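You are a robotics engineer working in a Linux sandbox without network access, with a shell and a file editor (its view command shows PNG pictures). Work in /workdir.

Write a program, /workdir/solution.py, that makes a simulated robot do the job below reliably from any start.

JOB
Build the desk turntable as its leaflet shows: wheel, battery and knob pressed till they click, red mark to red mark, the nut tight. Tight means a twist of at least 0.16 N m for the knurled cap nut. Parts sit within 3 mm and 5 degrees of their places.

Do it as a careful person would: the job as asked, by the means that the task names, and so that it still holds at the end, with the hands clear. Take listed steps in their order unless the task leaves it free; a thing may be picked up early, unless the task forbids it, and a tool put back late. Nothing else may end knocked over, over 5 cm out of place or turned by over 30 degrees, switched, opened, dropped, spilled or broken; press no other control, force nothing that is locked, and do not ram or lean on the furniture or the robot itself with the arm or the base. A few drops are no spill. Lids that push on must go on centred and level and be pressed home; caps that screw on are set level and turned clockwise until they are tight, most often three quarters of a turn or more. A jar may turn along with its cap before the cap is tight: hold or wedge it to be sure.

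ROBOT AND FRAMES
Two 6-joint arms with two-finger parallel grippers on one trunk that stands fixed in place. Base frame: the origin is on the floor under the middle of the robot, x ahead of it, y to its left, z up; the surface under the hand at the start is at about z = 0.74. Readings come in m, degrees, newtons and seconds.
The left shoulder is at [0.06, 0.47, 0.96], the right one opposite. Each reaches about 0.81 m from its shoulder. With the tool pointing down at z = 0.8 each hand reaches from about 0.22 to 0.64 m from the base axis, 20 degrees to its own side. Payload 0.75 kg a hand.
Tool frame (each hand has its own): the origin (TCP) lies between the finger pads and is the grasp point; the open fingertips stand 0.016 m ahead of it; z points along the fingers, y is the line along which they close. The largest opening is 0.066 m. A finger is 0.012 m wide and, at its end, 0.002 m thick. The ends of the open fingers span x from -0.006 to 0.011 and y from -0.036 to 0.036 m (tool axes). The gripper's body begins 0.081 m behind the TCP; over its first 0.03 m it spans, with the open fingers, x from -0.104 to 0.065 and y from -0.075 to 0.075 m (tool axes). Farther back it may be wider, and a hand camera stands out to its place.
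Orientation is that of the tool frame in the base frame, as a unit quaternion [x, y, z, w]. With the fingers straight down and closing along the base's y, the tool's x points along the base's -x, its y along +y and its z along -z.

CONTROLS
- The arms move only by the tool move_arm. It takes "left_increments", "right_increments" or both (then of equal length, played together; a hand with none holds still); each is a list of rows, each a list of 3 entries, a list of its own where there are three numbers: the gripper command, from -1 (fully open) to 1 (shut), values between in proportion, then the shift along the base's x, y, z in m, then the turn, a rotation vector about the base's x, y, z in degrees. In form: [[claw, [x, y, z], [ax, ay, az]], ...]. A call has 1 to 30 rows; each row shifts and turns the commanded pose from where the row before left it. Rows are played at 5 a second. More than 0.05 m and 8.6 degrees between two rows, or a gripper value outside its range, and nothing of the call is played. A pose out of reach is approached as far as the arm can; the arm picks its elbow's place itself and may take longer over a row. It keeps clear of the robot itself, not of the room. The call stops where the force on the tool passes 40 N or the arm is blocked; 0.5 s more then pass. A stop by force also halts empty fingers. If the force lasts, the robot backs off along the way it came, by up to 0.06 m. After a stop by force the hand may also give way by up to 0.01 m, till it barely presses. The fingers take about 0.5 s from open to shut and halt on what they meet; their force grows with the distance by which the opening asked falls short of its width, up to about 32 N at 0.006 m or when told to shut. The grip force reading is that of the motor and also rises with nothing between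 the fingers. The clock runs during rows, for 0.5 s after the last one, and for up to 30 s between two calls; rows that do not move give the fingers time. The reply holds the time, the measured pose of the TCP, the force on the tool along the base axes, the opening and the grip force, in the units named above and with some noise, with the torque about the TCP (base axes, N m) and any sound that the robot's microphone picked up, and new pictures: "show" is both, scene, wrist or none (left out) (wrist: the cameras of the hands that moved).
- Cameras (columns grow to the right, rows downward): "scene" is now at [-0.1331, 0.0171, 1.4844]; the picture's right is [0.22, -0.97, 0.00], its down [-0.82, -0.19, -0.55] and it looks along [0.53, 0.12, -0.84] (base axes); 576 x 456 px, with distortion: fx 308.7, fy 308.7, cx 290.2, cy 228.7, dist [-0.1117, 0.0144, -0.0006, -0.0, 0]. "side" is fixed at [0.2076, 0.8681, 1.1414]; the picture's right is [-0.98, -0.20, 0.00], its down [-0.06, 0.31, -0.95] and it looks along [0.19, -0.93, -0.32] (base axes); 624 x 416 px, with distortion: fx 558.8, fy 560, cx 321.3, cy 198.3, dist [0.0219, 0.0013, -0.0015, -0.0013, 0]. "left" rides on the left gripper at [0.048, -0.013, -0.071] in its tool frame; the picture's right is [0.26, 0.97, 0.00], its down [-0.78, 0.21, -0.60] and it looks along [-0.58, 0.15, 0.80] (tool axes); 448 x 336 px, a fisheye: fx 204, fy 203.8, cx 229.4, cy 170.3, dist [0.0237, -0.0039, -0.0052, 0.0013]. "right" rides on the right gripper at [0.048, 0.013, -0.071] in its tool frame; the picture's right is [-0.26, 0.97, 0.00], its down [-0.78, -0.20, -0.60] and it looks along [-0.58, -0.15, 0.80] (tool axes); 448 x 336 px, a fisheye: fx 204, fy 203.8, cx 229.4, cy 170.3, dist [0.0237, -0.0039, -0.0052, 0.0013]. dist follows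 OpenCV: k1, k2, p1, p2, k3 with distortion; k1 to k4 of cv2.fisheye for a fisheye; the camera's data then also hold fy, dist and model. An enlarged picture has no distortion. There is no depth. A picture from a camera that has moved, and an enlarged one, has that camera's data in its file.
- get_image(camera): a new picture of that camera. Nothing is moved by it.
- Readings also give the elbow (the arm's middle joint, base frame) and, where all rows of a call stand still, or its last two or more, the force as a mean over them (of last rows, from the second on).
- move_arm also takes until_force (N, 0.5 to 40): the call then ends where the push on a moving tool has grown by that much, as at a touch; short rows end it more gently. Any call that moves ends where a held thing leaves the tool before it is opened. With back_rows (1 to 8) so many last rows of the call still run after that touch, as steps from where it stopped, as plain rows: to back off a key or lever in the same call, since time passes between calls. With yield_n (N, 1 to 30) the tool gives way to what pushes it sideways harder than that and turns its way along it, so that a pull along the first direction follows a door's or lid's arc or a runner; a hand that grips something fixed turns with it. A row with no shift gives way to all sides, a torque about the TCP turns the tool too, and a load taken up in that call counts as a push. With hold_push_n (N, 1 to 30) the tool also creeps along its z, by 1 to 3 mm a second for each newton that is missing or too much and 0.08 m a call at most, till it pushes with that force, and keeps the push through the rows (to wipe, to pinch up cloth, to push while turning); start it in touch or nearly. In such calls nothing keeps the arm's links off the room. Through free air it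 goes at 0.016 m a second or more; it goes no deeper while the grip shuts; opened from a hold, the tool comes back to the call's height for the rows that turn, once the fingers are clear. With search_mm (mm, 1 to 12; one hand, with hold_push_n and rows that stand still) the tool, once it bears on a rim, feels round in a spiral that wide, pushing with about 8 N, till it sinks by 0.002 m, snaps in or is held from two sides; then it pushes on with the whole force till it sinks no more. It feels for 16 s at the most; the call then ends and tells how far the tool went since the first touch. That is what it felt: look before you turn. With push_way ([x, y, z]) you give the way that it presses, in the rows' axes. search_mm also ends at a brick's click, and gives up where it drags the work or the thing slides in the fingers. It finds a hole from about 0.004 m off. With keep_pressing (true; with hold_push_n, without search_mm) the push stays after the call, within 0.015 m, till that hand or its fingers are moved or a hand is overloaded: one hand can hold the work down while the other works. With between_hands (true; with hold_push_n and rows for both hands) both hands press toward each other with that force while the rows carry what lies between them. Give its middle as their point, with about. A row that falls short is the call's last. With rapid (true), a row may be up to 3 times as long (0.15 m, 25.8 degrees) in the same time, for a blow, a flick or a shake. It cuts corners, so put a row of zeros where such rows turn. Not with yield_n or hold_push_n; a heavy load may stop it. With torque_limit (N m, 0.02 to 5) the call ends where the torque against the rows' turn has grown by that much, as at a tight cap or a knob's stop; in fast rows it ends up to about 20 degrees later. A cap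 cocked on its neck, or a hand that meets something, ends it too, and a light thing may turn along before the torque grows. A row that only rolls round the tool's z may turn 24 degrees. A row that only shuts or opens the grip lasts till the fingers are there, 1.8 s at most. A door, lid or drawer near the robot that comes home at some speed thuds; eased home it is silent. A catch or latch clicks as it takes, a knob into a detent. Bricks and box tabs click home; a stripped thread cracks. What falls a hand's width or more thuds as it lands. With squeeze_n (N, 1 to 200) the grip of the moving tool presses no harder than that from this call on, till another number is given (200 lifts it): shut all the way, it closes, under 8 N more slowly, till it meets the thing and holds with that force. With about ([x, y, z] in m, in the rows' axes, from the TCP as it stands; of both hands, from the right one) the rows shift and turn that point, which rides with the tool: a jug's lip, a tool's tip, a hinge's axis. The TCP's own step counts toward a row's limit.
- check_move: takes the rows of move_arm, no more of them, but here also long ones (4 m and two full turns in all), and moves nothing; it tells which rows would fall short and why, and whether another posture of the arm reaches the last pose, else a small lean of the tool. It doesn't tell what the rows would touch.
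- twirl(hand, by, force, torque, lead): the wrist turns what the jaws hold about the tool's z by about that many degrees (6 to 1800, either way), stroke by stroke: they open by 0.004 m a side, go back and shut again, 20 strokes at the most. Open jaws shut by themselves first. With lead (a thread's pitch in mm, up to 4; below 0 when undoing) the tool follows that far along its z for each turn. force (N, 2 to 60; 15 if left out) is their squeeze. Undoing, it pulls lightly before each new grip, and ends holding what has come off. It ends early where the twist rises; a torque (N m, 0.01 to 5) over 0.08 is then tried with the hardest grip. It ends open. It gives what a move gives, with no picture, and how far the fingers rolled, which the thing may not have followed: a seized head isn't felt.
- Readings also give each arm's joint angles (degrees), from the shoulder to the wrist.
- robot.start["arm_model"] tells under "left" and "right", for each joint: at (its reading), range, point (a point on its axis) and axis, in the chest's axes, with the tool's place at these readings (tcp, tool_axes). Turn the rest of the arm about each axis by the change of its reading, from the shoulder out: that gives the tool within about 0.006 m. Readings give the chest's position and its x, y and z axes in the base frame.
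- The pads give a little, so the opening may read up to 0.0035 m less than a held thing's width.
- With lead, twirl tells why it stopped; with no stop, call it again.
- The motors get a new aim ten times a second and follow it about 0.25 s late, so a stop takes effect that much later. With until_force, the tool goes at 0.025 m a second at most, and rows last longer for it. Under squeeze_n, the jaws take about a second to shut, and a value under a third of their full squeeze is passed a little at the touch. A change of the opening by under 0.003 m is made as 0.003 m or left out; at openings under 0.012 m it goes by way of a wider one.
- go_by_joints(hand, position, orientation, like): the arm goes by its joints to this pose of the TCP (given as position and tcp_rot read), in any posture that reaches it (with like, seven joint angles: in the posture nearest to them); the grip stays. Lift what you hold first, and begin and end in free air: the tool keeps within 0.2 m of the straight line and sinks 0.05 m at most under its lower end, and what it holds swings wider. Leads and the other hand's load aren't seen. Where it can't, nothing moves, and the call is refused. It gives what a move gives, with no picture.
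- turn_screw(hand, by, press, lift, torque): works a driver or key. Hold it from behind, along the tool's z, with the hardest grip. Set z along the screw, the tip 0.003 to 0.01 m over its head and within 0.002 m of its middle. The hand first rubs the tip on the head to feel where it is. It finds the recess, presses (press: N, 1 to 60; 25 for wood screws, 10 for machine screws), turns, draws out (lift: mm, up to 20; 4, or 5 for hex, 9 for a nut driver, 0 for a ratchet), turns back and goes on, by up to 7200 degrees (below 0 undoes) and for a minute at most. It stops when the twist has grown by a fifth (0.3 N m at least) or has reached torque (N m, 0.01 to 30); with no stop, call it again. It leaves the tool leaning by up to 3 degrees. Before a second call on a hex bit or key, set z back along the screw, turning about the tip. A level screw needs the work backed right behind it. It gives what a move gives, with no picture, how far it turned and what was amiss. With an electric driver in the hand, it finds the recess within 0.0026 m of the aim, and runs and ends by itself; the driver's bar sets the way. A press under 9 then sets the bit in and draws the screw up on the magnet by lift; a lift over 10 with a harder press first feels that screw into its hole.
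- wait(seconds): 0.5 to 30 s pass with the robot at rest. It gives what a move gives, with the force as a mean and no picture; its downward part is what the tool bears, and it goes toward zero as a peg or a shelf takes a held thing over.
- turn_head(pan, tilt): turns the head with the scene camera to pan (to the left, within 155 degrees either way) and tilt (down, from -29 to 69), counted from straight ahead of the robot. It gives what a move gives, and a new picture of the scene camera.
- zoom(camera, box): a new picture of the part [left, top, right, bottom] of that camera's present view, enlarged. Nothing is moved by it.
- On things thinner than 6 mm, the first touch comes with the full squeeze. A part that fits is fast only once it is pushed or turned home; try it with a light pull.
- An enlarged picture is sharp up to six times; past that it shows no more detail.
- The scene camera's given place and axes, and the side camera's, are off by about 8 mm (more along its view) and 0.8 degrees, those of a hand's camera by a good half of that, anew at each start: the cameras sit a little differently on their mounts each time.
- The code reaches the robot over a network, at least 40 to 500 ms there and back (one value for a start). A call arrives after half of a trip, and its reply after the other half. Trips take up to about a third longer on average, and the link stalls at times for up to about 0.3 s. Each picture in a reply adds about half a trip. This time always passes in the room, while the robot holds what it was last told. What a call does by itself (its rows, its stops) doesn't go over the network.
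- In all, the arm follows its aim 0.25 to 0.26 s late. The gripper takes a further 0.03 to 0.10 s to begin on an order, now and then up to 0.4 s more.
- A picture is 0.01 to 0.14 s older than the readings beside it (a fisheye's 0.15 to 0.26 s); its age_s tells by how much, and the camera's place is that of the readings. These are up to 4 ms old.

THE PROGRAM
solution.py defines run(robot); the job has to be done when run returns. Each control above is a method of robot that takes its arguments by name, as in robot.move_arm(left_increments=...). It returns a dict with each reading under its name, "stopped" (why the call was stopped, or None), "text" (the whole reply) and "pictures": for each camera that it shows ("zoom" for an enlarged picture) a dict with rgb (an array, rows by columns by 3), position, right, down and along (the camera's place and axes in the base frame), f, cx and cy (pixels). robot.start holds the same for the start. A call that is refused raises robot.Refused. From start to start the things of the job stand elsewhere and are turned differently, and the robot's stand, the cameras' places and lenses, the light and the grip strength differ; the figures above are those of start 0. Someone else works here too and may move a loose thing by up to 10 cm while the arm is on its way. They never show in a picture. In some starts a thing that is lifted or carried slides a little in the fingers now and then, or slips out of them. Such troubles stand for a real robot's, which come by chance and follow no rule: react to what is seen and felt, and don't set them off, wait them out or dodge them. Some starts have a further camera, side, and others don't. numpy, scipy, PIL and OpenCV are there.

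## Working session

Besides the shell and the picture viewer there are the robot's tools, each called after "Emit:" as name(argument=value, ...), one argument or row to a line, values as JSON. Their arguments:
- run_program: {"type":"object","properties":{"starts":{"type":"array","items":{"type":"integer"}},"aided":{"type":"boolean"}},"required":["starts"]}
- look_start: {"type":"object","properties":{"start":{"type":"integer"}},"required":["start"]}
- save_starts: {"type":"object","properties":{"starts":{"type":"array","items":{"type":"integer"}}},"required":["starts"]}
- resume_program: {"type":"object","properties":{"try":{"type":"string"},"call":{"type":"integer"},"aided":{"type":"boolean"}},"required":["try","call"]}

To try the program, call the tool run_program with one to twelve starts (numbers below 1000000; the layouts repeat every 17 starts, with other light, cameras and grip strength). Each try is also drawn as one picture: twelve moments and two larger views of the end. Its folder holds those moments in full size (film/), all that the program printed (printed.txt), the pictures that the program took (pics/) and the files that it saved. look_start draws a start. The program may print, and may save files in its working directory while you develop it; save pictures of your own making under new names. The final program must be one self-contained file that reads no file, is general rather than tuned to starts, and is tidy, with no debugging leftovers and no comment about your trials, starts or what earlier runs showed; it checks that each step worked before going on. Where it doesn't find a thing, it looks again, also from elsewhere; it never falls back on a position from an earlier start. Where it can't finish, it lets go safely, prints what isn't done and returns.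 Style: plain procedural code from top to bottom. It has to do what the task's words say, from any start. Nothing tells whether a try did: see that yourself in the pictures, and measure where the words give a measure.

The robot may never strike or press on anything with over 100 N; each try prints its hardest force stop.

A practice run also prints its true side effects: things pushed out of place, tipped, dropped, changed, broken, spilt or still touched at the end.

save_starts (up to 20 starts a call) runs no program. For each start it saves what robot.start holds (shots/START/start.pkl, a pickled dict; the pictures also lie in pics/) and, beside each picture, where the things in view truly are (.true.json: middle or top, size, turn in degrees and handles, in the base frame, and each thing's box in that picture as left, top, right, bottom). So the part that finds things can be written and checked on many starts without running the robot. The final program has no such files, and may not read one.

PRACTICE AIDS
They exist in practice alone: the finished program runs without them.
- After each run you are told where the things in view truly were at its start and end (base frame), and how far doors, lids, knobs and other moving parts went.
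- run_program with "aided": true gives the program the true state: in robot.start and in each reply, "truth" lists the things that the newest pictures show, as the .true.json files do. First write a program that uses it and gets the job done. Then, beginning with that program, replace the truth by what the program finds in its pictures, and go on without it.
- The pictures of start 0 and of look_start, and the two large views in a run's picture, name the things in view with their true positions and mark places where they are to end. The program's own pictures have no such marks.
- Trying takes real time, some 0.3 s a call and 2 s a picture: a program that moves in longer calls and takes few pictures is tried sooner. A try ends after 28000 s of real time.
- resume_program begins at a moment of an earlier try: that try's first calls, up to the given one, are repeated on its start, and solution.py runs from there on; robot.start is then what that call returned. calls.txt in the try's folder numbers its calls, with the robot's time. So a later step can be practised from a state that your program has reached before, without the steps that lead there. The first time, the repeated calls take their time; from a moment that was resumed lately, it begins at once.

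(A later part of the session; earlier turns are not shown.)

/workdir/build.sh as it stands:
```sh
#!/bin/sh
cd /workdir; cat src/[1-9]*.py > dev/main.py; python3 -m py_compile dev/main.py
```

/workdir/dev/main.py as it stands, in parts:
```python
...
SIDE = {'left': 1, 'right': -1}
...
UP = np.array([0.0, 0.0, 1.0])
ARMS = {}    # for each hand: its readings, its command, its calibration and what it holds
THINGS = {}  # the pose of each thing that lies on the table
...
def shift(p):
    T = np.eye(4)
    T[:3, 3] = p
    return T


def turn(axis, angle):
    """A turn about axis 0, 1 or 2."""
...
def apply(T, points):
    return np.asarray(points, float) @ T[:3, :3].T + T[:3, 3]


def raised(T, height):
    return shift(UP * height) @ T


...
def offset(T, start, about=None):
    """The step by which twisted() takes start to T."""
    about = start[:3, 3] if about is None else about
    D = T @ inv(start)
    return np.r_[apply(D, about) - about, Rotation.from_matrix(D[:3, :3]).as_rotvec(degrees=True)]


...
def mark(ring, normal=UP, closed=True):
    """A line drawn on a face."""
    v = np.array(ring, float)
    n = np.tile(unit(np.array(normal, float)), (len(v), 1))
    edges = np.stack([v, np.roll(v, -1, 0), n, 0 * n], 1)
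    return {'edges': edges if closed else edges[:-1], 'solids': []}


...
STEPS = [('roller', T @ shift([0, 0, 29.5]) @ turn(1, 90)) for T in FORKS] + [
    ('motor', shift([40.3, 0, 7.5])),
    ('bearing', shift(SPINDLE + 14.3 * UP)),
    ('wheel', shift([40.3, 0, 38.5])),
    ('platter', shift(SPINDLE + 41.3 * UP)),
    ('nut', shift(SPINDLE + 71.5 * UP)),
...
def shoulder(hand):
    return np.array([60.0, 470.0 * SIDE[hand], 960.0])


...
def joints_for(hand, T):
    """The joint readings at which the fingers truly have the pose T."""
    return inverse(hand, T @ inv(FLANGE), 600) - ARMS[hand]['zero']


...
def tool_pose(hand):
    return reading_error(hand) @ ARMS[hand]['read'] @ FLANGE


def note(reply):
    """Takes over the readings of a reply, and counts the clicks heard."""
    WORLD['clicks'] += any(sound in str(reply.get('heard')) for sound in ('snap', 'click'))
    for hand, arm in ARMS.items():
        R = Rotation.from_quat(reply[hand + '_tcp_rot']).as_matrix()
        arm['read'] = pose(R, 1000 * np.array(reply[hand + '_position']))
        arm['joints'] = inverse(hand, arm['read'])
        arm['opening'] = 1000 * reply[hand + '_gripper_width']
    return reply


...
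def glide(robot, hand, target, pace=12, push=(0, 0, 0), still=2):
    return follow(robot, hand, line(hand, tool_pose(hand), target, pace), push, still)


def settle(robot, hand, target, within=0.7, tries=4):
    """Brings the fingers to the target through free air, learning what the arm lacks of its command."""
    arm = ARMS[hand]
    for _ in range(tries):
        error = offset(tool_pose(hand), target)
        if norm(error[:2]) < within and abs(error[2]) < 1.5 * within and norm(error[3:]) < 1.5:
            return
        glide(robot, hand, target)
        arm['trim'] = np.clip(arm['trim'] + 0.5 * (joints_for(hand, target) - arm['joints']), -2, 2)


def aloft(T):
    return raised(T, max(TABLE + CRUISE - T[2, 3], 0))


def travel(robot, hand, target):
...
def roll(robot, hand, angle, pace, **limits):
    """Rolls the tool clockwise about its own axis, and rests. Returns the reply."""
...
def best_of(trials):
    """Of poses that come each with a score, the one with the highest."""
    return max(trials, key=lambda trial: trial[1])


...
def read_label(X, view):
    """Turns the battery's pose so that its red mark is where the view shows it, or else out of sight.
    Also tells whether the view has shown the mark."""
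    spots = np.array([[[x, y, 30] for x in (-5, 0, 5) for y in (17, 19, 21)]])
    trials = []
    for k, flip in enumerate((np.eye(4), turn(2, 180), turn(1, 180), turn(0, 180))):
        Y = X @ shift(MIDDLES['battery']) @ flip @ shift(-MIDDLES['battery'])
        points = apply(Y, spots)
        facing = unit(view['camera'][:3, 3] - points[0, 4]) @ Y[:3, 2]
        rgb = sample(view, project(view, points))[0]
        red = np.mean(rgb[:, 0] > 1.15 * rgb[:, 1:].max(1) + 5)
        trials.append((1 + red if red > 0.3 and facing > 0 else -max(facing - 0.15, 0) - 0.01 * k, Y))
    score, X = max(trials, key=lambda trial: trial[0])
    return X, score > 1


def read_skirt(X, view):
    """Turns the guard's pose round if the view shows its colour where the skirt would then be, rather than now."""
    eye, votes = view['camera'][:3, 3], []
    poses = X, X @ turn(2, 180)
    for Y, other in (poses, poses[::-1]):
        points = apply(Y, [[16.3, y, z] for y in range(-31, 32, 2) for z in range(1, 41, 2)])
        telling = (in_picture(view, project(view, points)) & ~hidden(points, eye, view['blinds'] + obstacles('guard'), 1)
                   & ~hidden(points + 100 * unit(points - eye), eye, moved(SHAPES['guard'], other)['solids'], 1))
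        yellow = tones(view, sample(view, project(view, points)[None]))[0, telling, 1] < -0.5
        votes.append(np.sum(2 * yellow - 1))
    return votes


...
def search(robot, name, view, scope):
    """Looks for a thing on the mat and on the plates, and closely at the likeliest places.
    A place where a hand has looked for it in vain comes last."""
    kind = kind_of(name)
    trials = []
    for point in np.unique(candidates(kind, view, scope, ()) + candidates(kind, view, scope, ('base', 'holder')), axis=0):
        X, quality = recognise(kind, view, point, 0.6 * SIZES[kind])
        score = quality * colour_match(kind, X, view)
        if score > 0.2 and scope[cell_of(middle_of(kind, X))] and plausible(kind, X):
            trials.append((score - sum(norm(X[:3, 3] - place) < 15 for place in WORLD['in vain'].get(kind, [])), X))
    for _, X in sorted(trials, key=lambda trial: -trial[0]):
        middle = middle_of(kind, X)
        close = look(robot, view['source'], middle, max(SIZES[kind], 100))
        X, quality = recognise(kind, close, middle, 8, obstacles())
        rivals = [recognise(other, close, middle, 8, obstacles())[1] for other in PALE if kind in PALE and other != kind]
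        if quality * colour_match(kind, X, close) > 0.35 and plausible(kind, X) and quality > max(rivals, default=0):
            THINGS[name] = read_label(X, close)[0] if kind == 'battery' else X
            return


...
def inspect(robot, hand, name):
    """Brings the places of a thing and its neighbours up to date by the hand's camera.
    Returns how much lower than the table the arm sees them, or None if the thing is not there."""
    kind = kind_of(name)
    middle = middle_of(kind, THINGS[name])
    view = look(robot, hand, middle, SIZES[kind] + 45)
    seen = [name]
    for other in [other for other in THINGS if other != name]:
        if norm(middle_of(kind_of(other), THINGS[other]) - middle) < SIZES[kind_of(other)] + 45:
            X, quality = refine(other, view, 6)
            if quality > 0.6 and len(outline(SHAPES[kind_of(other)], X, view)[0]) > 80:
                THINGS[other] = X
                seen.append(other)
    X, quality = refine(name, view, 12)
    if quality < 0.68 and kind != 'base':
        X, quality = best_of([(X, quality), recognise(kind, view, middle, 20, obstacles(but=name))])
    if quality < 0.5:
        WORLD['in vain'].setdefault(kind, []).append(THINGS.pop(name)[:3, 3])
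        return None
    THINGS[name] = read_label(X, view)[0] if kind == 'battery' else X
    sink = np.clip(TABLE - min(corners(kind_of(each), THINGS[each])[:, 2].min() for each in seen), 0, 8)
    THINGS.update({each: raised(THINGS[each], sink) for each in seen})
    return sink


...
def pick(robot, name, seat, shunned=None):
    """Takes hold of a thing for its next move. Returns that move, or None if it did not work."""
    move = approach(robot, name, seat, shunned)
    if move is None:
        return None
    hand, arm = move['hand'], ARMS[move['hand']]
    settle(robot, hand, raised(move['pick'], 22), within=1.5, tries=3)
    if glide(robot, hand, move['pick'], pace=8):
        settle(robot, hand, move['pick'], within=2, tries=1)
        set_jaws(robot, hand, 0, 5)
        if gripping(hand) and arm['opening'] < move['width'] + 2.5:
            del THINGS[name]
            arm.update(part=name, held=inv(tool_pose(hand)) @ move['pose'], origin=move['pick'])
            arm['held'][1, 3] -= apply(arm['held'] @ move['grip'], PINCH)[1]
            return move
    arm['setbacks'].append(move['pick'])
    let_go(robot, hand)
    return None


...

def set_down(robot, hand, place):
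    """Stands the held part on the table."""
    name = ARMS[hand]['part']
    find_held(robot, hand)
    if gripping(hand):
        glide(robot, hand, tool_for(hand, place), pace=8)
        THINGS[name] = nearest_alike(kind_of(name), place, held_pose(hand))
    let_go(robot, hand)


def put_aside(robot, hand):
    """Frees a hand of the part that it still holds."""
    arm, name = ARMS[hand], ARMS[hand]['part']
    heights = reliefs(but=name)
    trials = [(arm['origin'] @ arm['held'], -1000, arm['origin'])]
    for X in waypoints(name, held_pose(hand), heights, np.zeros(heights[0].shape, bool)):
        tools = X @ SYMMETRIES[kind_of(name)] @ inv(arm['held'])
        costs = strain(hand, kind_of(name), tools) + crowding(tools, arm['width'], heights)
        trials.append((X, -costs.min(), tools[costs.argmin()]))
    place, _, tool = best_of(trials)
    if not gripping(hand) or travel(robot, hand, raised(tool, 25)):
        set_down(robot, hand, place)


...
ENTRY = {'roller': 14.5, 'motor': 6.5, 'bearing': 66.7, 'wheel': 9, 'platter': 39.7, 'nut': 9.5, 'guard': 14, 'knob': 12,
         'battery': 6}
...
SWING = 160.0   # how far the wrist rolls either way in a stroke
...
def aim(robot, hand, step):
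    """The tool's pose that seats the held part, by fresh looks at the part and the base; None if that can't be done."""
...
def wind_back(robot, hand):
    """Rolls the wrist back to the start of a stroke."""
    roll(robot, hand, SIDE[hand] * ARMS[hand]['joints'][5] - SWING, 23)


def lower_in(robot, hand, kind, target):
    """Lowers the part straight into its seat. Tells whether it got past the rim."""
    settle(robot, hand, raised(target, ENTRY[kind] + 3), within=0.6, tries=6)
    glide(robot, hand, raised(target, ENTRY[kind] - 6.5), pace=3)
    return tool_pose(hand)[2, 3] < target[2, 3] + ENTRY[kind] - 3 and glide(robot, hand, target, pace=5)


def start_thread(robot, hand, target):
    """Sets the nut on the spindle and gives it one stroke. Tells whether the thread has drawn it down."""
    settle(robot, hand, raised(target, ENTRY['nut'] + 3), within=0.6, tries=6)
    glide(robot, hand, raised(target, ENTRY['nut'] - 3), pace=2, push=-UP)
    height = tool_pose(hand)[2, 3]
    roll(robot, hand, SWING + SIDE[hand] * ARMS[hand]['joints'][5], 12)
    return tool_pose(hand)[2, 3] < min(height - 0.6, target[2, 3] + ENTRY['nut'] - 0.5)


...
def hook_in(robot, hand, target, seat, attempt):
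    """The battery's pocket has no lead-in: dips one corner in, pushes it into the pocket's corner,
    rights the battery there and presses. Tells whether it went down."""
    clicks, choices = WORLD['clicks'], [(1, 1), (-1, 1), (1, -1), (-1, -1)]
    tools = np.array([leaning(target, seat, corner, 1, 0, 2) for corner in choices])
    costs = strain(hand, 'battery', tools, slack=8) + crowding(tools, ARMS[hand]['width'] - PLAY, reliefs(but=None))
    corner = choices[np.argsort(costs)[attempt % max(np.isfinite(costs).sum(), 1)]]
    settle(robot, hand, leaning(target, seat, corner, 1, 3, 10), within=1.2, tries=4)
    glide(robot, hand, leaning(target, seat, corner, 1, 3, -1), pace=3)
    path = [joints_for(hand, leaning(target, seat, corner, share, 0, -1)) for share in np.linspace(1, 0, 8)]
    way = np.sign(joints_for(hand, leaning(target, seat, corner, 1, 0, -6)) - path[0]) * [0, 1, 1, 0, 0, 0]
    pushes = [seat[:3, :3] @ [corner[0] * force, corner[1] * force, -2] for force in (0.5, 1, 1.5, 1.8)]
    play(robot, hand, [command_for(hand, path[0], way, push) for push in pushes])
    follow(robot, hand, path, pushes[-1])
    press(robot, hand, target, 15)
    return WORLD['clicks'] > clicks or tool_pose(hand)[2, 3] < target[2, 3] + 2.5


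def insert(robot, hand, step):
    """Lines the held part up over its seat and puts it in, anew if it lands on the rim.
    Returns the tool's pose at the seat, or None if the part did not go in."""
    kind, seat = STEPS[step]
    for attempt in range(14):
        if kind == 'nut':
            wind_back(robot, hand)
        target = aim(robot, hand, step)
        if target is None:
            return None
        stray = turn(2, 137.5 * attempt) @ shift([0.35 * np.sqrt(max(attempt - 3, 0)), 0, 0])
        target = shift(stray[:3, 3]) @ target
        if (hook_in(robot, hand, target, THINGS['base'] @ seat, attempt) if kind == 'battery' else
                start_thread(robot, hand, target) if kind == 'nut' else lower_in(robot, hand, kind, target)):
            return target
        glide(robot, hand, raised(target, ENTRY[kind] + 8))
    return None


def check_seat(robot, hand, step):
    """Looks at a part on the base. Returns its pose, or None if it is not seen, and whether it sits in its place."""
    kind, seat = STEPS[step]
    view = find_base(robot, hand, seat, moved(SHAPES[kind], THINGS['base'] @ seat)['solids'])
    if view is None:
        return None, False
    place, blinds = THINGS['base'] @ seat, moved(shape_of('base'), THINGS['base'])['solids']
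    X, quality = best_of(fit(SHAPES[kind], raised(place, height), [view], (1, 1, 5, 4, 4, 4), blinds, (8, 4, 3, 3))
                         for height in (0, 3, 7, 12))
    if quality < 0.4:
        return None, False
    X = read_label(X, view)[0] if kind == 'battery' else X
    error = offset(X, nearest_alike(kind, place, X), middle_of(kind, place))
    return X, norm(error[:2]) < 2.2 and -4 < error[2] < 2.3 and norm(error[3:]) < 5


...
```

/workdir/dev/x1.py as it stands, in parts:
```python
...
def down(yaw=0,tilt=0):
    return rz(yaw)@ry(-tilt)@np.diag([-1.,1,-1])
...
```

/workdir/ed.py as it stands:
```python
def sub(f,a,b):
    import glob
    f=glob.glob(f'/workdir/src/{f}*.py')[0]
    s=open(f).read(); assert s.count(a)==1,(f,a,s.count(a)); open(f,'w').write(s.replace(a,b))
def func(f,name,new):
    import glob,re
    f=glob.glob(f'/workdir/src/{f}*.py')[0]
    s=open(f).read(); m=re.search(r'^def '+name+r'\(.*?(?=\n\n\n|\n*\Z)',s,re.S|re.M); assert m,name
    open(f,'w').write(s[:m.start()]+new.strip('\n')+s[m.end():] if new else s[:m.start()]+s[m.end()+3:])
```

```bash
cd /workdir && python3 - <<'E'
from ed import *
sub(5,"    return votes\n","    return poses[int(votes[1] > votes[0])]\n")
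sub(5,"max(facing - 0.15, 0)","max(facing - 0.35, 0)")
sub(5,"""    Also tells whether the view has shown the mark.\"\"\"""","""XXX\"\"\"""")
sub(5,"""or else out of sight.
XXX""","or else out of sight.")
sub(5,"""    score, X = max(trials, key=lambda trial: trial[0])
    return X, score > 1
""","""    return best_of(trials)[0]
""")
sub(5,"trials.append((1 + red if red > 0.3 and facing > 0 else -max(facing - 0.35, 0) - 0.01 * k, Y))","trials.append((Y, 1 + red if red > 0.3 and facing > 0 else -max(facing - 0.35, 0) - 0.01 * k))")
sub(5,"THINGS[name] = read_label(X, close)[0] if kind == 'battery' else X","THINGS[name] = read_label(X, close) if kind == 'battery' else read_skirt(X, close) if kind == 'guard' else X")
sub(8,"THINGS[name] = read_label(X, view)[0] if","THINGS[name] = read_label(X, view) if")
sub(8,"X = read_label(X, view)[0] if","X = read_label(X, view) if")
sub(8,"if quality < 0.68 and kind != 'base':","if quality < 0.68 and kind not in ('base', 'guard'):")
func(3,'settle','''
def settle(robot, hand, target, within=0.7, tries=4):
    """Brings the fingers to the target through free air, learning what the arm lacks of its command.
    Tells whether the way was free."""
    arm = ARMS[hand]
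    for _ in range(tries):
        error = offset(tool_pose(hand), target)
        if norm(error[:2]) < within and abs(error[2]) < 1.5 * within and norm(error[3:]) < 1.5:
            break
        unhindered = glide(robot, hand, target)
        arm['trim'] = np.clip(arm['trim'] + 0.5 * (joints_for(hand, target) - arm['joints']), -2, 2)
        if not unhindered or height_over(hand, target) > 12:
            return False
    return True
''')
sub(3,'''def note(reply):''','''def height_over(hand, target):
    return tool_pose(hand)[2, 3] - target[2, 3]


def note(reply):''')
func(8,'lower_in','''
def lower_in(robot, hand, kind, target):
    """Lowers the part straight into its seat. Tells whether it got past the rim, and the spindle's shoulder."""
    for depth in (6.5, 17) if kind in ('bearing', 'platter') else (6.5,):
        glide(robot, hand, raised(target, ENTRY[kind] - depth), pace=3)
        if height_over(hand, target) > ENTRY[kind] - depth + 3.5:
            return False
    return glide(robot, hand, target, pace=5)
''')
func(8,'start_thread','''
def start_thread(robot, hand, target):
    """Sets the nut on the spindle and gives it one stroke. Tells whether the thread has drawn it down."""
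    glide(robot, hand, raised(target, ENTRY['nut'] - 3), pace=2, push=-UP)
    before = height_over(hand, target)
    roll(robot, hand, SWING + SIDE[hand] * ARMS[hand]['joints'][5], 12)
    return height_over(hand, target) < min(before - 0.6, ENTRY['nut'] - 0.5)
''')
sub(8,"or tool_pose(hand)[2, 3] < target[2, 3] + 2.5","or height_over(hand, target) < 2.5")
func(8,'insert','''
def insert(robot, hand, step):
    """Lines the held part up over its seat and puts it in. If it lands on the rim, tries again round about,
    allowing for the hand's drift on the way down. Returns the tool's pose at the seat, or None if that fails."""
    (kind, seat), drift = STEPS[step], np.zeros(3)
    for attempt in range(14):
        if kind == 'nut':
            wind_back(robot, hand)
        target = aim(robot, hand, step)
        if target is None:
            return None
        stray = apply(turn(2, 137.5 * attempt), [0.3 * np.sqrt(max(attempt - 3, 0)), 0, 0])
        over = shift(stray - drift) @ target
        if not settle(robot, hand, raised(over, ENTRY[kind] + 3), within=2 if kind == 'battery' else 0.6, tries=6):
            return None
        if kind == 'battery':
            entered = hook_in(robot, hand, target, THINGS['base'] @ seat, attempt)
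        elif kind == 'nut':
            entered = start_thread(robot, hand, over)
        else:
            entered = lower_in(robot, hand, kind, over)
            drift += 0.4 * np.clip((tool_pose(hand) - target)[:3, 3] - stray, -2, 2) * [1, 1, 0]
        if entered:
            return target
        glide(robot, hand, raised(over, ENTRY[kind] + 8))
    return None
''')
sub(8,'''    """Frees a hand of the part that it still holds."""''','''    """Frees a hand of the part that it still holds; that part is then to be found afresh."""''')
sub(8,'''        set_down(robot, hand, place)


# ---------------------------------------------------------------- fitting''','''        set_down(robot, hand, place)
        THINGS.pop(name, None)


# ---------------------------------------------------------------- fitting''')
sub(8,'''    settle(robot, hand, raised(move['pick'], 22), within=1.5, tries=3)
    if glide(robot, hand, move['pick'], pace=8):
        settle(robot, hand, move['pick'], within=2, tries=1)
''','''    if (settle(robot, hand, raised(move['pick'], 22), within=1.5, tries=3) and glide(robot, hand, move['pick'], pace=8)
            and settle(robot, hand, move['pick'], within=2, tries=1)):
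''')
E
./build.sh; grep -n "read_label\|read_skirt" src/*.py | cut -c1-150; for s in 36 39 41 42 44 45 50 40 48 49; do echo -n "$s: "; grep -A9 "the torque grew" runs/023_start$s/log.txt | grep -m1 "= glide" | sed -E 's/.*err/err/'; grep -E "start_thread  ->|tighten  ->" runs/023_start$s/log.txt | sed -E 's/.*= //' | tr '\n' ' ';  grep -E "= roll|twist_nut  ->" runs/023_start$s/log.txt | grep -v " 23 ->" | sed -E 's/.*twist_nut.*/|/; s/.*roll [a-z]+ 6 4.* T([-0-9.]+).*/\1/; s/.*roll [a-z]+ [0-9.]+ 12.* q([-0-9]+)\.[0-9] T([-0-9.]+).* z(.*)/(\2 \3)/' | tr '\n' ' '; echo; done
```

```text
src/5_finding.py:185:def read_label(X, view):
src/5_finding.py:199:def read_skirt(X, view):
src/5_finding.py:242:            THINGS[name] = read_label(X, close) if kind == 'battery' else read_skirt(X, close) if kind == 'guard' else X
src/8_handling.py:41:    THINGS[name] = read_label(X, view) if kind == 'battery' else X
src/8_handling.py:282:    X = read_label(X, view) if kind == 'battery' else X
36: err[-0.6  0.4 -0.5 -0.2 -0.2  1.4] F[ 3.7  7.3 -4.2]
start_thread  -> True   tighten  -> True   (0.03 77.2) (0.04 75.8) (0.01 74.7) (0.03 73.3) (0.03 72.8) (0.07 71.7) (0.09 69.9) (-0.22 70.0) 0.25 0.23 0.25 0.29 | 
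39: err[-0.1 -0.5 -1.5 -0.2 -0.5  0.8] F[ 5.4  7.1 -1.6]
start_thread  -> True   tighten  -> True   (0.09 77.4) (0.08 77.1) (0.03 77.2) (0.04 75.7) (0.06 74.3) (0.04 73.2) (-0.11 72.1) 0.19 0.21 0.2 0.26 | 0.18 0.2 0.17 0.27 | 0.19 0.19 0.25 0.26 | 
41: err[-0.2 -0.6  0.2  0.2  0.2  0.7] F[ 2.1 -4.5 -2.9]
start_thread  -> True   tighten  -> True   (0.04 76.8) (0.0 77.4) (0.09 76.3) (0.03 75.0) (0.04 74.5) (0.01 73.2) (-0.23 72.0) 0.12 0.22 0.32 | 
42: err[ 0.7  0.2 -0.6 -0.1  0.2  1.3] F[ 6.1  7.6 -1.7]
start_thread  -> True   tighten  -> True   (0.03 77.7) (0.03 78.2) (0.05 77.4) (0.06 76.0) (0.04 74.5) (0.04 73.2) (-0.26 73.0) 0.3 0.29 | 
44: err[ 0.4  0.8 -0.2 -0.1 -0.   1.4] F[ 4.9  7.5 -2.4]
start_thread  -> True   tighten  -> True   (0.08 75.8) (0.06 76.5) (0.05 75.9) (0.04 74.6) (-0.01 72.9) (0.0 72.0) (-0.08 71.9) 0.2 0.03 0.22 0.31 | 
45: err[-0.6 -0.1  1.2  0.4  0.1  0.9] F[ 6.1 -7.7 -1.6]
start_thread  -> True   tighten  -> True   (0.01 77.7) (0.06 77.5) (0.04 76.5) (0.08 75.6) (0.1 74.8) (0.04 73.5) (-0.23 72.1) 0.1 0.32 0.3 | 
50: err[-0.2 -1.3 -1.1  0.   0.2  1.2] F[ 5.4  6.6 -1.2]
start_thread  -> True   tighten  -> True   (0.06 76.0) (0.06 76.1) (0.06 74.9) (0.09 73.6) (0.04 72.7) (-0.01 72.1) (-0.16 70.5) 0.15 0.2 0.31 0.35 | 
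40: err[-1.8 -0.3 -0.7  0.3  0.   0.5] F[ 5.4 -7.  -2.3]
start_thread  -> True   tighten  -> True   (0.0 78.1) (0.12 77.7) (0.03 76.5) (0.06 75.4) (0.02 74.0) (0.02 73.3) (-0.23 72.1) 0.24 0.33 | 
48: err[ 0.8  0.2 -0.2 -0.2 -0.1  0.6] F[ 7.   9.  -2.4]
start_thread  -> True   tighten  -> True   (0.0 77.3) (0.03 76.7) (0.09 75.6) (0.06 75.2) (0.05 73.9) (0.04 72.9) (-0.24 72.6) 0.26 0.29 | 
49: err[-0.5  1.9  3.4 -0.4 -0.3  0.7] F[ 7.3 14.6 -1.1]
start_thread  -> True   tighten  -> True   (0.04 76.9) (0.01 77.7) (0.0 77.0) (0.04 74.7) (0.05 73.4) (0.06 72.5) (-0.15 72.2) 0.22 0.24 0.29 0.18 | 
```

Emit:
run_program(
  starts=[57,67,51,52,54,55,60,63,64,61],
  aided=true,
)

```text
start 57: the program ran to its end; ended at 1349 s after 718 calls; force stops 0; side effects: none; picture: runs/024_start57/film.png
truly, at the start (base frame, m): turntable base middle [0.537, 0.007, 0.781], turned -89.0 degrees; roller middle [0.456, 0.242, 0.751], turned 17.0 degrees; roller middle [0.382, 0.248, 0.752], turned 151.0 degrees; roller middle [0.302, 0.188, 0.752], turned -103.0 degrees; brass bearing middle [0.413, -0.011, 0.754], turned -4.0 degrees; stepper motor middle [0.361, -0.223, 0.76], turned 15.0 degrees; dotted platter middle [0.532, -0.262, 0.755], turned -38.0 degrees; wheel guard middle [0.345, -0.112, 0.768], turned 85.0 degrees; drive wheel middle [0.401, 0.122, 0.747], turned 141.0 degrees; knurled cap nut middle [0.339, 0.018, 0.748], turned -88.0 degrees; battery pack middle [0.368, -0.319, 0.751], turned 42.0 degrees; speed knob middle [0.424, 0.041, 0.75], turned -110.0 degrees; roller holder middle [0.561, 0.201, 0.756], turned -88.0 degrees; copper heat sink middle [0.458, 0.45, 0.757], turned -84.0 degrees; white plug middle [0.346, -0.429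, 0.746], turned 0.0 degrees; laser module middle [0.458, 0.52, 0.761], turned -90.0 degrees
truly, at the end (base frame, m): turntable base middle [0.362, 0.039, 0.781], turned -62.0 degrees; roller middle [0.314, 0.036, 0.77], turned 59.0 degrees; roller middle [0.317, 0.122, 0.77], turned 118.0 degrees; roller middle [0.391, 0.077, 0.77], turned -2.0 degrees; brass bearing middle [0.341, 0.078, 0.769], turned 63.0 degrees; stepper motor middle [0.381, 0.004, 0.768], turned -62.0 degrees; dotted platter middle [0.341, 0.078, 0.797], turned -29.0 degrees; wheel guard middle [0.386, -0.005, 0.783], turned -62.0 degrees; drive wheel middle [0.381, 0.004, 0.786], turned 59.0 degrees; knurled cap nut middle [0.341, 0.079, 0.82], turned 82.0 degrees; battery pack middle [0.441, -0.283, 0.751], turned 120.0 degrees; speed knob middle [0.367, -0.072, 0.765], turned -42.0 degrees; white plug middle [0.3, -0.429, 0.746], turned 0.0 degrees; white lead middle [0.323, -0.544, 0.743]; white plug middle [0.346, -0.429, 0.746], turned 0.0 degrees; green plug middle [0.405, -0.429, 0.745], turned 0.0 degrees
Not done: the battery is not fitted.
done 10 cpu 121 calls 718 t 1349.3 real 1436

start 67: the program ran to its end; ended at 1219 s after 648 calls; force stops 0; side effects: none; picture: runs/024_start67/film.png
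truly, at the start (base frame, m): turntable base middle [0.536, -0.021, 0.781], turned -86.0 degrees; roller middle [0.33, -0.054, 0.752], turned 31.0 degrees; roller middle [0.341, 0.228, 0.752], turned 90.0 degrees; roller middle [0.36, 0.077, 0.752], turned -29.0 degrees; brass bearing middle [0.333, 0.008, 0.754], turned -22.0 degrees; stepper motor middle [0.293, 0.088, 0.76], turned 42.0 degrees; dotted platter middle [0.525, -0.303, 0.755], turned -174.0 degrees; wheel guard middle [0.409, -0.094, 0.768], turned -177.0 degrees; drive wheel middle [0.389, 0.215, 0.747], turned 48.0 degrees; knurled cap nut middle [0.414, 0.069, 0.748], turned -44.0 degrees; battery pack middle [0.414, -0.197, 0.751], turned 7.0 degrees; speed knob middle [0.358, -0.128, 0.75], turned 85.0 degrees; roller holder middle [0.523, 0.185, 0.756], turned -90.0 degrees; copper heat sink middle [0.458, 0.45, 0.757], turned -84.0 degrees; white plug middle [0.346, -0.429, 0.746], turned 0.0 degrees; white plug middle [0.3, -0.429, 0.746], turned 0.0 degrees
truly, at the end (base frame, m): turntable base middle [0.366, -0.136, 0.781], turned -62.0 degrees; roller middle [0.395, -0.098, 0.77], turned -2.0 degrees; roller middle [0.319, -0.139, 0.77], turned 58.0 degrees; roller middle [0.321, -0.052, 0.77], turned -62.0 degrees; brass bearing middle [0.345, -0.097, 0.769], turned -99.0 degrees; stepper motor middle [0.385, -0.172, 0.768], turned 28.0 degrees; dotted platter middle [0.345, -0.097, 0.797], turned -173.0 degrees; wheel guard middle [0.39, -0.18, 0.783], turned -62.0 degrees; drive wheel middle [0.385, -0.172, 0.786], turned -2.0 degrees; knurled cap nut middle [0.345, -0.097, 0.82], turned -26.0 degrees; battery pack middle [0.436, -0.213, 0.763], turned -62.0 degrees; speed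 knob middle [0.371, -0.247, 0.765], turned 118.0 degrees; white plug middle [0.3, -0.429, 0.746], turned 0.0 degrees; white lead middle [0.323, -0.544, 0.743]; white plug middle [0.346, -0.429, 0.746], turned 0.0 degrees; green plug middle [0.405, -0.429, 0.745], turned 0.0 degrees
The turntable is built.
done 11 cpu 78 calls 648 t 1219.1 real 1303

start 51: the program ran to its end; ended at 1114 s after 646 calls; force stops 0; side effects: none; picture: runs/024_start51/film.png
truly, at the start (base frame, m): turntable base middle [0.54, 0.07, 0.781], turned -92.0 degrees; roller middle [0.498, 0.353, 0.752], turned -3.0 degrees; roller middle [0.425, 0.349, 0.752], turned 26.0 degrees; roller middle [0.439, 0.22, 0.753], turned 10.0 degrees; brass bearing middle [0.367, 0.147, 0.754], turned -140.0 degrees; stepper motor middle [0.395, 0.082, 0.76], turned -71.0 degrees; dotted platter middle [0.503, -0.162, 0.755], turned -92.0 degrees; wheel guard middle [0.373, -0.143, 0.768], turned -143.0 degrees; drive wheel middle [0.315, -0.06, 0.747], turned 167.0 degrees; knurled cap nut middle [0.288, -0.01, 0.748], turned 14.0 degrees; battery pack middle [0.385, 0.009, 0.751], turned -29.0 degrees; speed knob middle [0.303, 0.171, 0.75], turned 161.0 degrees; white plug middle [0.3, -0.329, 0.746], turned 0.0 degrees; white plug middle [0.346, -0.329, 0.746], turned 0.0 degrees; green plug middle [0.405, -0.329, 0.745], turned 0.0 degrees; roller holder middle [0.485, 0.28, 0.756], turned -86.0 degrees
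truly, at the end (base frame, m): turntable base middle [0.369, 0.07, 0.781], turned -52.0 degrees; roller middle [0.31, 0.144, 0.77], turned -52.0 degrees; roller middle [0.39, 0.112, 0.77], turned 8.0 degrees; roller middle [0.323, 0.059, 0.77], turned 69.0 degrees; brass bearing middle [0.341, 0.105, 0.769], turned 175.0 degrees; stepper motor middle [0.393, 0.038, 0.768], turned 38.0 degrees; dotted platter middle [0.341, 0.105, 0.797], turned -51.0 degrees; wheel guard middle [0.4, 0.031, 0.783], turned -52.0 degrees; drive wheel middle [0.393, 0.038, 0.786], turned 140.0 degrees; knurled cap nut middle [0.341, 0.105, 0.82], turned 133.0 degrees; battery pack middle [0.45, 0.007, 0.763], turned -52.0 degrees; speed knob middle [0.393, -0.038, 0.765], turned -166.0 degrees; white lead middle [0.323, -0.444, 0.743]; blue plug middle [0.3, -0.584, 0.745], turned 0.0 degrees; blue plug middle [0.346, -0.584, 0.745], turned 0.0 degrees; copper heat sink middle [0.458, 0.55, 0.757], turned -84.0 degrees
The turntable is built.
done 11 cpu 84 calls 646 t 1114.2 real 1248

start 52: the program ran to its end; ended at 1145 s after 535 calls; force stops 0; side effects: none; picture: runs/024_start52/film.png
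truly, at the start (base frame, m): turntable base middle [0.5, 0.032, 0.781], turned -78.0 degrees; roller middle [0.489, 0.255, 0.764], turned -30.0 degrees; roller middle [0.349, 0.093, 0.752], turned 148.0 degrees; roller middle [0.444, 0.256, 0.764], turned -12.0 degrees; brass bearing middle [0.358, 0.183, 0.754], turned 6.0 degrees; stepper motor middle [0.35, 0.234, 0.76], turned -71.0 degrees; dotted platter middle [0.505, -0.222, 0.755], turned -102.0 degrees; wheel guard middle [0.317, -0.039, 0.768], turned -76.0 degrees; drive wheel middle [0.244, 0.205, 0.747], turned -89.0 degrees; knurled cap nut middle [0.242, 0.264, 0.748], turned 97.0 degrees; battery pack middle [0.325, -0.111, 0.751], turned 120.0 degrees; speed knob middle [0.275, -0.172, 0.75], turned -175.0 degrees; green plug middle [0.355, -0.379, 0.745], turned 0.0 degrees; white plug middle [0.296, -0.379, 0.746], turned 0.0 degrees; green plug middle [0.401, -0.379, 0.745], turned 0.0 degrees; white plug middle [0.25, -0.379, 0.746], turned 0.0 degrees
truly, at the end (base frame, m): turntable base middle [0.346, 0.043, 0.781], turned -76.0 degrees; roller middle [0.3, 0.053, 0.77], turned -136.0 degrees; roller middle [0.324, 0.135, 0.77], turned 104.0 degrees; roller middle [0.384, 0.073, 0.77], turned 164.0 degrees; brass bearing middle [0.336, 0.087, 0.769], turned -34.0 degrees; stepper motor middle [0.356, 0.004, 0.768], turned -76.0 degrees; dotted platter middle [0.336, 0.087, 0.797], turned -88.0 degrees; wheel guard middle [0.358, -0.005, 0.783], turned -76.0 degrees; drive wheel middle [0.356, 0.004, 0.786], turned 104.0 degrees; knurled cap nut middle [0.336, 0.087, 0.82], turned 21.0 degrees; battery pack middle [0.394, -0.048, 0.763], turned -76.0 degrees; speed knob middle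 [0.323, -0.066, 0.765], turned -159.0 degrees; copper heat sink middle [0.408, 0.5, 0.757], turned -84.0 degrees; white lead middle [0.273, -0.494, 0.743]; laser module middle [0.408, 0.57, 0.761], turned -90.0 degrees; green lead middle [0.378, -0.494, 0.743]
The turntable is built.
done 11 cpu 80 calls 535 t 1144.7 real 1200

start 54: the program ran to its end; ended at 1345 s after 674 calls; force stops 0; side effects: none; picture: runs/024_start54/film.png
truly, at the start (base frame, m): turntable base middle [0.493, 0.116, 0.781], turned -92.0 degrees; roller middle [0.273, 0.14, 0.752], turned 128.0 degrees; roller middle [0.34, 0.108, 0.752], turned -111.0 degrees; roller middle [0.349, 0.27, 0.764], turned -52.0 degrees; brass bearing middle [0.35, 0.39, 0.754], turned -129.0 degrees; stepper motor middle [0.359, -0.001, 0.76], turned -82.0 degrees; dotted platter middle [0.447, -0.149, 0.755], turned 161.0 degrees; wheel guard middle [0.325, 0.048, 0.768], turned -90.0 degrees; drive wheel middle [0.245, 0.207, 0.747], turned -145.0 degrees; knurled cap nut middle [0.269, -0.017, 0.748], turned 116.0 degrees; battery pack middle [0.302, -0.151, 0.751], turned 116.0 degrees; speed knob middle [0.262, -0.086, 0.75], turned 27.0 degrees; green plug middle [0.355, -0.279, 0.745], turned 0.0 degrees; white plug middle [0.296, -0.279, 0.746], turned 0.0 degrees; green plug middle [0.401, -0.279, 0.745], turned 0.0 degrees; white plug middle [0.25, -0.279, 0.746], turned 0.0 degrees
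truly, at the end (base frame, m): turntable base middle [0.315, 0.059, 0.781], turned -93.0 degrees; roller middle [0.359, 0.077, 0.77], turned 147.0 degrees; roller middle [0.32, 0.155, 0.77], turned 86.0 degrees; roller middle [0.273, 0.082, 0.77], turned 27.0 degrees; brass bearing middle [0.317, 0.104, 0.769], turned -169.0 degrees; stepper motor middle [0.313, 0.019, 0.768], turned 86.0 degrees; dotted platter middle [0.317, 0.104, 0.797], turned -126.0 degrees; wheel guard middle [0.312, 0.01, 0.783], turned -93.0 degrees; drive wheel middle [0.313, 0.019, 0.786], turned -180.0 degrees; knurled cap nut middle [0.317, 0.104, 0.82], turned -91.0 degrees; battery pack middle [0.334, -0.042, 0.763], turned -93.0 degrees; speed knob middle [0.261, -0.038, 0.765], turned 45.0 degrees; blue plug middle [0.296, -0.534, 0.745], turned 0.0 degrees; red plug middle [0.355, -0.534, 0.746], turned 0.0 degrees; blue plug middle [0.25, -0.534, 0.745], turned 0.0 degrees; red plug middle [0.401, -0.534, 0.746], turned 0.0 degrees
The turntable is built.
done 11 cpu 113 calls 674 t 1345.3 real 1417

start 55: the program ran to its end; ended at 818 s after 438 calls; force stops 0; side effects: none; picture: runs/024_start55/film.png
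truly, at the start (base frame, m): turntable base middle [0.566, 0.009, 0.781], turned -90.0 degrees; roller middle [0.61, 0.177, 0.764], turned 145.0 degrees; roller middle [0.493, 0.17, 0.764], turned 58.0 degrees; roller middle [0.44, 0.242, 0.752], turned -133.0 degrees; brass bearing middle [0.306, 0.173, 0.754], turned 122.0 degrees; stepper motor middle [0.349, 0.003, 0.76], turned -89.0 degrees; dotted platter middle [0.59, -0.272, 0.755], turned 101.0 degrees; wheel guard middle [0.423, -0.02, 0.768], turned -36.0 degrees; drive wheel middle [0.436, 0.097, 0.747], turned 172.0 degrees; knurled cap nut middle [0.406, -0.213, 0.748], turned 159.0 degrees; battery pack middle [0.445, -0.155, 0.751], turned 82.0 degrees; speed knob middle [0.317, -0.174, 0.75], turned -130.0 degrees; roller holder middle [0.523, 0.185, 0.756], turned -90.0 degrees; copper heat sink middle [0.458, 0.45, 0.757], turned -84.0 degrees; white plug middle [0.3, -0.429, 0.746], turned 0.0 degrees; white plug middle [0.346, -0.429, 0.746], turned 0.0 degrees
truly, at the end (base frame, m): turntable base middle [0.371, 0.025, 0.781], turned -45.0 degrees; roller middle [0.327, 0.008, 0.77], turned 75.0 degrees; roller middle [0.388, 0.069, 0.77], turned 15.0 degrees; roller middle [0.304, 0.093, 0.77], turned 135.0 degrees; brass bearing middle [0.34, 0.056, 0.769], turned 107.0 degrees; stepper motor middle [0.4, -0.004, 0.768], turned -135.0 degrees; dotted platter middle [0.59, -0.272, 0.755], turned 101.0 degrees; wheel guard middle [0.336, -0.273, 0.768], turned -90.0 degrees; drive wheel middle [0.4, -0.004, 0.786], turned 106.0 degrees; knurled cap nut middle [0.406, -0.213, 0.748], turned 159.0 degrees; battery pack middle [0.445, -0.155, 0.751], turned 82.0 degrees; speed knob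 middle [0.317, -0.174, 0.75], turned -130.0 degrees; white plug middle [0.3, -0.429, 0.746], turned 0.0 degrees; white lead middle [0.323, -0.543, 0.743]; white plug middle [0.346, -0.429, 0.746], turned 0.0 degrees; green plug middle [0.405, -0.429, 0.745], turned 0.0 degrees
Not done: the platter is not fitted; the nut is not fitted; the guard is not fitted; the knob is not fitted; the battery is not fitted.
done 6 cpu 99 calls 438 t 818.3 real 842

start 60: the program ran to its end; ended at 1113 s after 595 calls; force stops 0; side effects: none; picture: runs/024_start60/film.png
truly, at the start (base frame, m): turntable base middle [0.484, -0.009, 0.781], turned -81.0 degrees; roller middle [0.325, -0.019, 0.752], turned -98.0 degrees; roller middle [0.51, 0.236, 0.752], turned 71.0 degrees; roller middle [0.296, 0.061, 0.752], turned 167.0 degrees; brass bearing middle [0.337, 0.227, 0.754], turned -109.0 degrees; stepper motor middle [0.303, 0.132, 0.76], turned 114.0 degrees; dotted platter middle [0.498, -0.281, 0.755], turned -9.0 degrees; wheel guard middle [0.328, -0.12, 0.768], turned -80.0 degrees; drive wheel middle [0.262, 0.234, 0.747], turned -52.0 degrees; knurled cap nut middle [0.267, 0.011, 0.748], turned -41.0 degrees; battery pack middle [0.316, -0.183, 0.751], turned -106.0 degrees; speed knob middle [0.317, -0.25, 0.75], turned -159.0 degrees; roller holder middle [0.473, 0.185, 0.756], turned -90.0 degrees; green plug middle [0.355, -0.429, 0.745], turned 0.0 degrees; green plug middle [0.401, -0.429, 0.745], turned 0.0 degrees; white plug middle [0.296, -0.429, 0.746], turned 0.0 degrees
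truly, at the end (base frame, m): turntable base middle [0.367, 0.004, 0.781], turned -81.0 degrees; roller middle [0.407, 0.03, 0.77], turned -21.0 degrees; roller middle [0.322, 0.017, 0.77], turned 39.0 degrees; roller middle [0.352, 0.097, 0.77], turned 99.0 degrees; brass bearing middle [0.36, 0.049, 0.769], turned -98.0 degrees; stepper motor middle [0.373, -0.036, 0.768], turned 9.0 degrees; dotted platter middle [0.36, 0.048, 0.797], turned 16.0 degrees; wheel guard middle [0.375, -0.045, 0.783], turned -81.0 degrees; drive wheel middle [0.373, -0.036, 0.786], turned -3.0 degrees; knurled cap nut middle [0.36, 0.049, 0.82], turned 101.0 degrees; battery pack middle [0.407, -0.091, 0.763], turned -81.0 degrees; speed knob middle [0.335, -0.102, 0.765], turned -121.0 degrees; laser module middle [0.408, 0.52, 0.761], turned -90.0 degrees; copper heat sink middle [0.408, 0.45, 0.757], turned -84.0 degrees; white plug middle [0.296, -0.429, 0.746], turned 0.0 degrees; green plug middle [0.355, -0.429, 0.745], turned 0.0 degrees
The turntable is built.
done 11 cpu 103 calls 595 t 1112.5 real 1201

start 63: the program ran to its end; ended at 825 s after 497 calls; force stops 0; side effects: none; picture: runs/024_start63/film.png
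truly, at the start (base frame, m): turntable base middle [0.543, 0.002, 0.781], turned -80.0 degrees; roller middle [0.386, 0.203, 0.752], turned 67.0 degrees; roller middle [0.541, 0.237, 0.752], turned -74.0 degrees; roller middle [0.415, 0.253, 0.752], turned 29.0 degrees; brass bearing middle [0.318, 0.225, 0.754], turned -114.0 degrees; stepper motor middle [0.31, 0.032, 0.76], turned 114.0 degrees; dotted platter middle [0.433, -0.288, 0.755], turned 158.0 degrees; wheel guard middle [0.312, -0.111, 0.768], turned 39.0 degrees; drive wheel middle [0.414, 0.034, 0.747], turned 8.0 degrees; knurled cap nut middle [0.405, -0.104, 0.748], turned 86.0 degrees; battery pack middle [0.29, -0.201, 0.751], turned -179.0 degrees; speed knob middle [0.625, -0.174, 0.75], turned 173.0 degrees; roller holder middle [0.523, 0.185, 0.756], turned -90.0 degrees; copper heat sink middle [0.458, 0.45, 0.757], turned -84.0 degrees; white plug middle [0.3, -0.429, 0.746], turned 0.0 degrees
truly, at the end (base frame, m): turntable base middle [0.35, -0.006, 0.781], turned -52.0 degrees; roller middle [0.304, -0.016, 0.77], turned 68.0 degrees; roller middle [0.371, 0.037, 0.77], turned 8.0 degrees; roller middle [0.292, 0.069, 0.77], turned -52.0 degrees; brass bearing middle [0.322, 0.03, 0.769], turned -106.0 degrees; stepper motor middle [0.374, -0.038, 0.768], turned 128.0 degrees; dotted platter middle [0.322, 0.03, 0.797], turned -135.0 degrees; wheel guard middle [0.38, -0.046, 0.783], turned -52.0 degrees; drive wheel middle [0.374, -0.038, 0.786], turned 3.0 degrees; knurled cap nut middle [0.322, 0.03, 0.82], turned -78.0 degrees; battery pack middle [0.43, -0.07, 0.763], turned -52.0 degrees; speed knob middle [0.373, -0.114, 0.765], turned -117.0 degrees; white lead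 middle [0.323, -0.544, 0.743]; white plug middle [0.3, -0.429, 0.746], turned 0.0 degrees; white plug middle [0.346, -0.429, 0.746], turned 0.0 degrees; laser module middle [0.458, 0.52, 0.761], turned -90.0 degrees
The turntable is built.
done 11 cpu 44 calls 497 t 824.9 real 908

start 64: the program ran to its end; ended at 1042 s after 620 calls; force stops 0; side effects: none; picture: runs/024_start64/film.png
truly, at the start (base frame, m): turntable base middle [0.551, -0.027, 0.781], turned -81.0 degrees; roller middle [0.309, 0.129, 0.752], turned -130.0 degrees; roller middle [0.62, 0.216, 0.751], turned -122.0 degrees; roller middle [0.53, 0.11, 0.752], turned 45.0 degrees; brass bearing middle [0.33, 0.221, 0.754], turned -108.0 degrees; stepper motor middle [0.361, -0.11, 0.76], turned 180.0 degrees; dotted platter middle [0.535, -0.286, 0.755], turned 139.0 degrees; wheel guard middle [0.364, -0.226, 0.768], turned -67.0 degrees; drive wheel middle [0.338, 0.019, 0.747], turned 2.0 degrees; knurled cap nut middle [0.4, -0.054, 0.748], turned 78.0 degrees; battery pack middle [0.411, 0.08, 0.751], turned 31.0 degrees; speed knob middle [0.285, -0.187, 0.75], turned -84.0 degrees; green plug middle [0.405, -0.429, 0.745], turned 0.0 degrees; white plug middle [0.346, -0.429, 0.746], turned 0.0 degrees; green plug middle [0.451, -0.429, 0.745], turned 0.0 degrees; white plug middle [0.3, -0.429, 0.746], turned 0.0 degrees
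truly, at the end (base frame, m): turntable base middle [0.377, -0.001, 0.781], turned -64.0 degrees; roller middle [0.406, 0.037, 0.77], turned 176.0 degrees; roller middle [0.33, -0.002, 0.77], turned 56.0 degrees; roller middle [0.335, 0.084, 0.77], turned 116.0 degrees; brass bearing middle [0.357, 0.039, 0.769], turned -100.0 degrees; stepper motor middle [0.395, -0.037, 0.768], turned 116.0 degrees; dotted platter middle [0.357, 0.04, 0.797], turned 161.0 degrees; wheel guard middle [0.399, -0.046, 0.783], turned -64.0 degrees; drive wheel middle [0.395, -0.037, 0.786], turned 27.0 degrees; knurled cap nut middle [0.357, 0.04, 0.82], turned -68.0 degrees; battery pack middle [0.444, -0.079, 0.763], turned -64.0 degrees; speed knob middle [0.378, -0.112, 0.765], turned -55.0 degrees; white lead middle [0.323, -0.544, 0.743]; white plug middle [0.3, -0.429, 0.746], turned 0.0 degrees; white plug middle [0.346, -0.429, 0.746], turned 0.0 degrees; laser module middle [0.458, 0.52, 0.761], turned -90.0 degrees
The turntable is built.
done 11 cpu 69 calls 620 t 1041.9 real 1217

start 61: the program ran to its end; ended at 1205 s after 655 calls; force stops 1, the hardest at 40 N; side effects: none; picture: runs/024_start61/film.png
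truly, at the start (base frame, m): turntable base middle [0.556, -0.02, 0.781], turned -88.0 degrees; roller middle [0.369, 0.202, 0.752], turned 79.0 degrees; roller middle [0.431, 0.194, 0.752], turned 90.0 degrees; roller middle [0.346, 0.063, 0.752], turned 177.0 degrees; brass bearing middle [0.28, 0.19, 0.754], turned -93.0 degrees; stepper motor middle [0.535, 0.241, 0.76], turned -61.0 degrees; dotted platter middle [0.539, -0.269, 0.755], turned -141.0 degrees; wheel guard middle [0.353, -0.173, 0.768], turned 54.0 degrees; drive wheel middle [0.399, 0.128, 0.747], turned 134.0 degrees; knurled cap nut middle [0.411, -0.014, 0.748], turned -10.0 degrees; battery pack middle [0.394, -0.256, 0.751], turned -164.0 degrees; speed knob middle [0.444, -0.094, 0.75], turned 74.0 degrees; green plug middle [0.451, -0.429, 0.745], turned 0.0 degrees; green plug middle [0.405, -0.429, 0.745], turned 0.0 degrees; white plug middle [0.346, -0.429, 0.746], turned 0.0 degrees; white plug middle [0.3, -0.429, 0.746], turned 0.0 degrees
truly, at the end (base frame, m): turntable base middle [0.339, -0.088, 0.781], turned -75.0 degrees; roller middle [0.376, -0.057, 0.77], turned -15.0 degrees; roller middle [0.293, -0.079, 0.77], turned 44.0 degrees; roller middle [0.315, 0.004, 0.77], turned 105.0 degrees; brass bearing middle [0.328, -0.044, 0.769], turned -23.0 degrees; stepper motor middle [0.349, -0.126, 0.768], turned -165.0 degrees; dotted platter middle [0.328, -0.044, 0.797], turned -127.0 degrees; wheel guard middle [0.352, -0.136, 0.783], turned -76.0 degrees; drive wheel middle [0.349, -0.126, 0.786], turned 74.0 degrees; knurled cap nut middle [0.328, -0.044, 0.82], turned -159.0 degrees; battery pack middle [0.389, -0.178, 0.763], turned -76.0 degrees; speed knob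 middle [0.318, -0.196, 0.765], turned -152.0 degrees; white plug middle [0.3, -0.429, 0.746], turned 0.0 degrees; white plug middle [0.346, -0.429, 0.746], turned 0.0 degrees; white lead middle [0.323, -0.544, 0.743]; green plug middle [0.405, -0.429, 0.745], turned 0.0 degrees
The turntable is built.
done 11 cpu 68 calls 655 t 1205.3 real 1350
```

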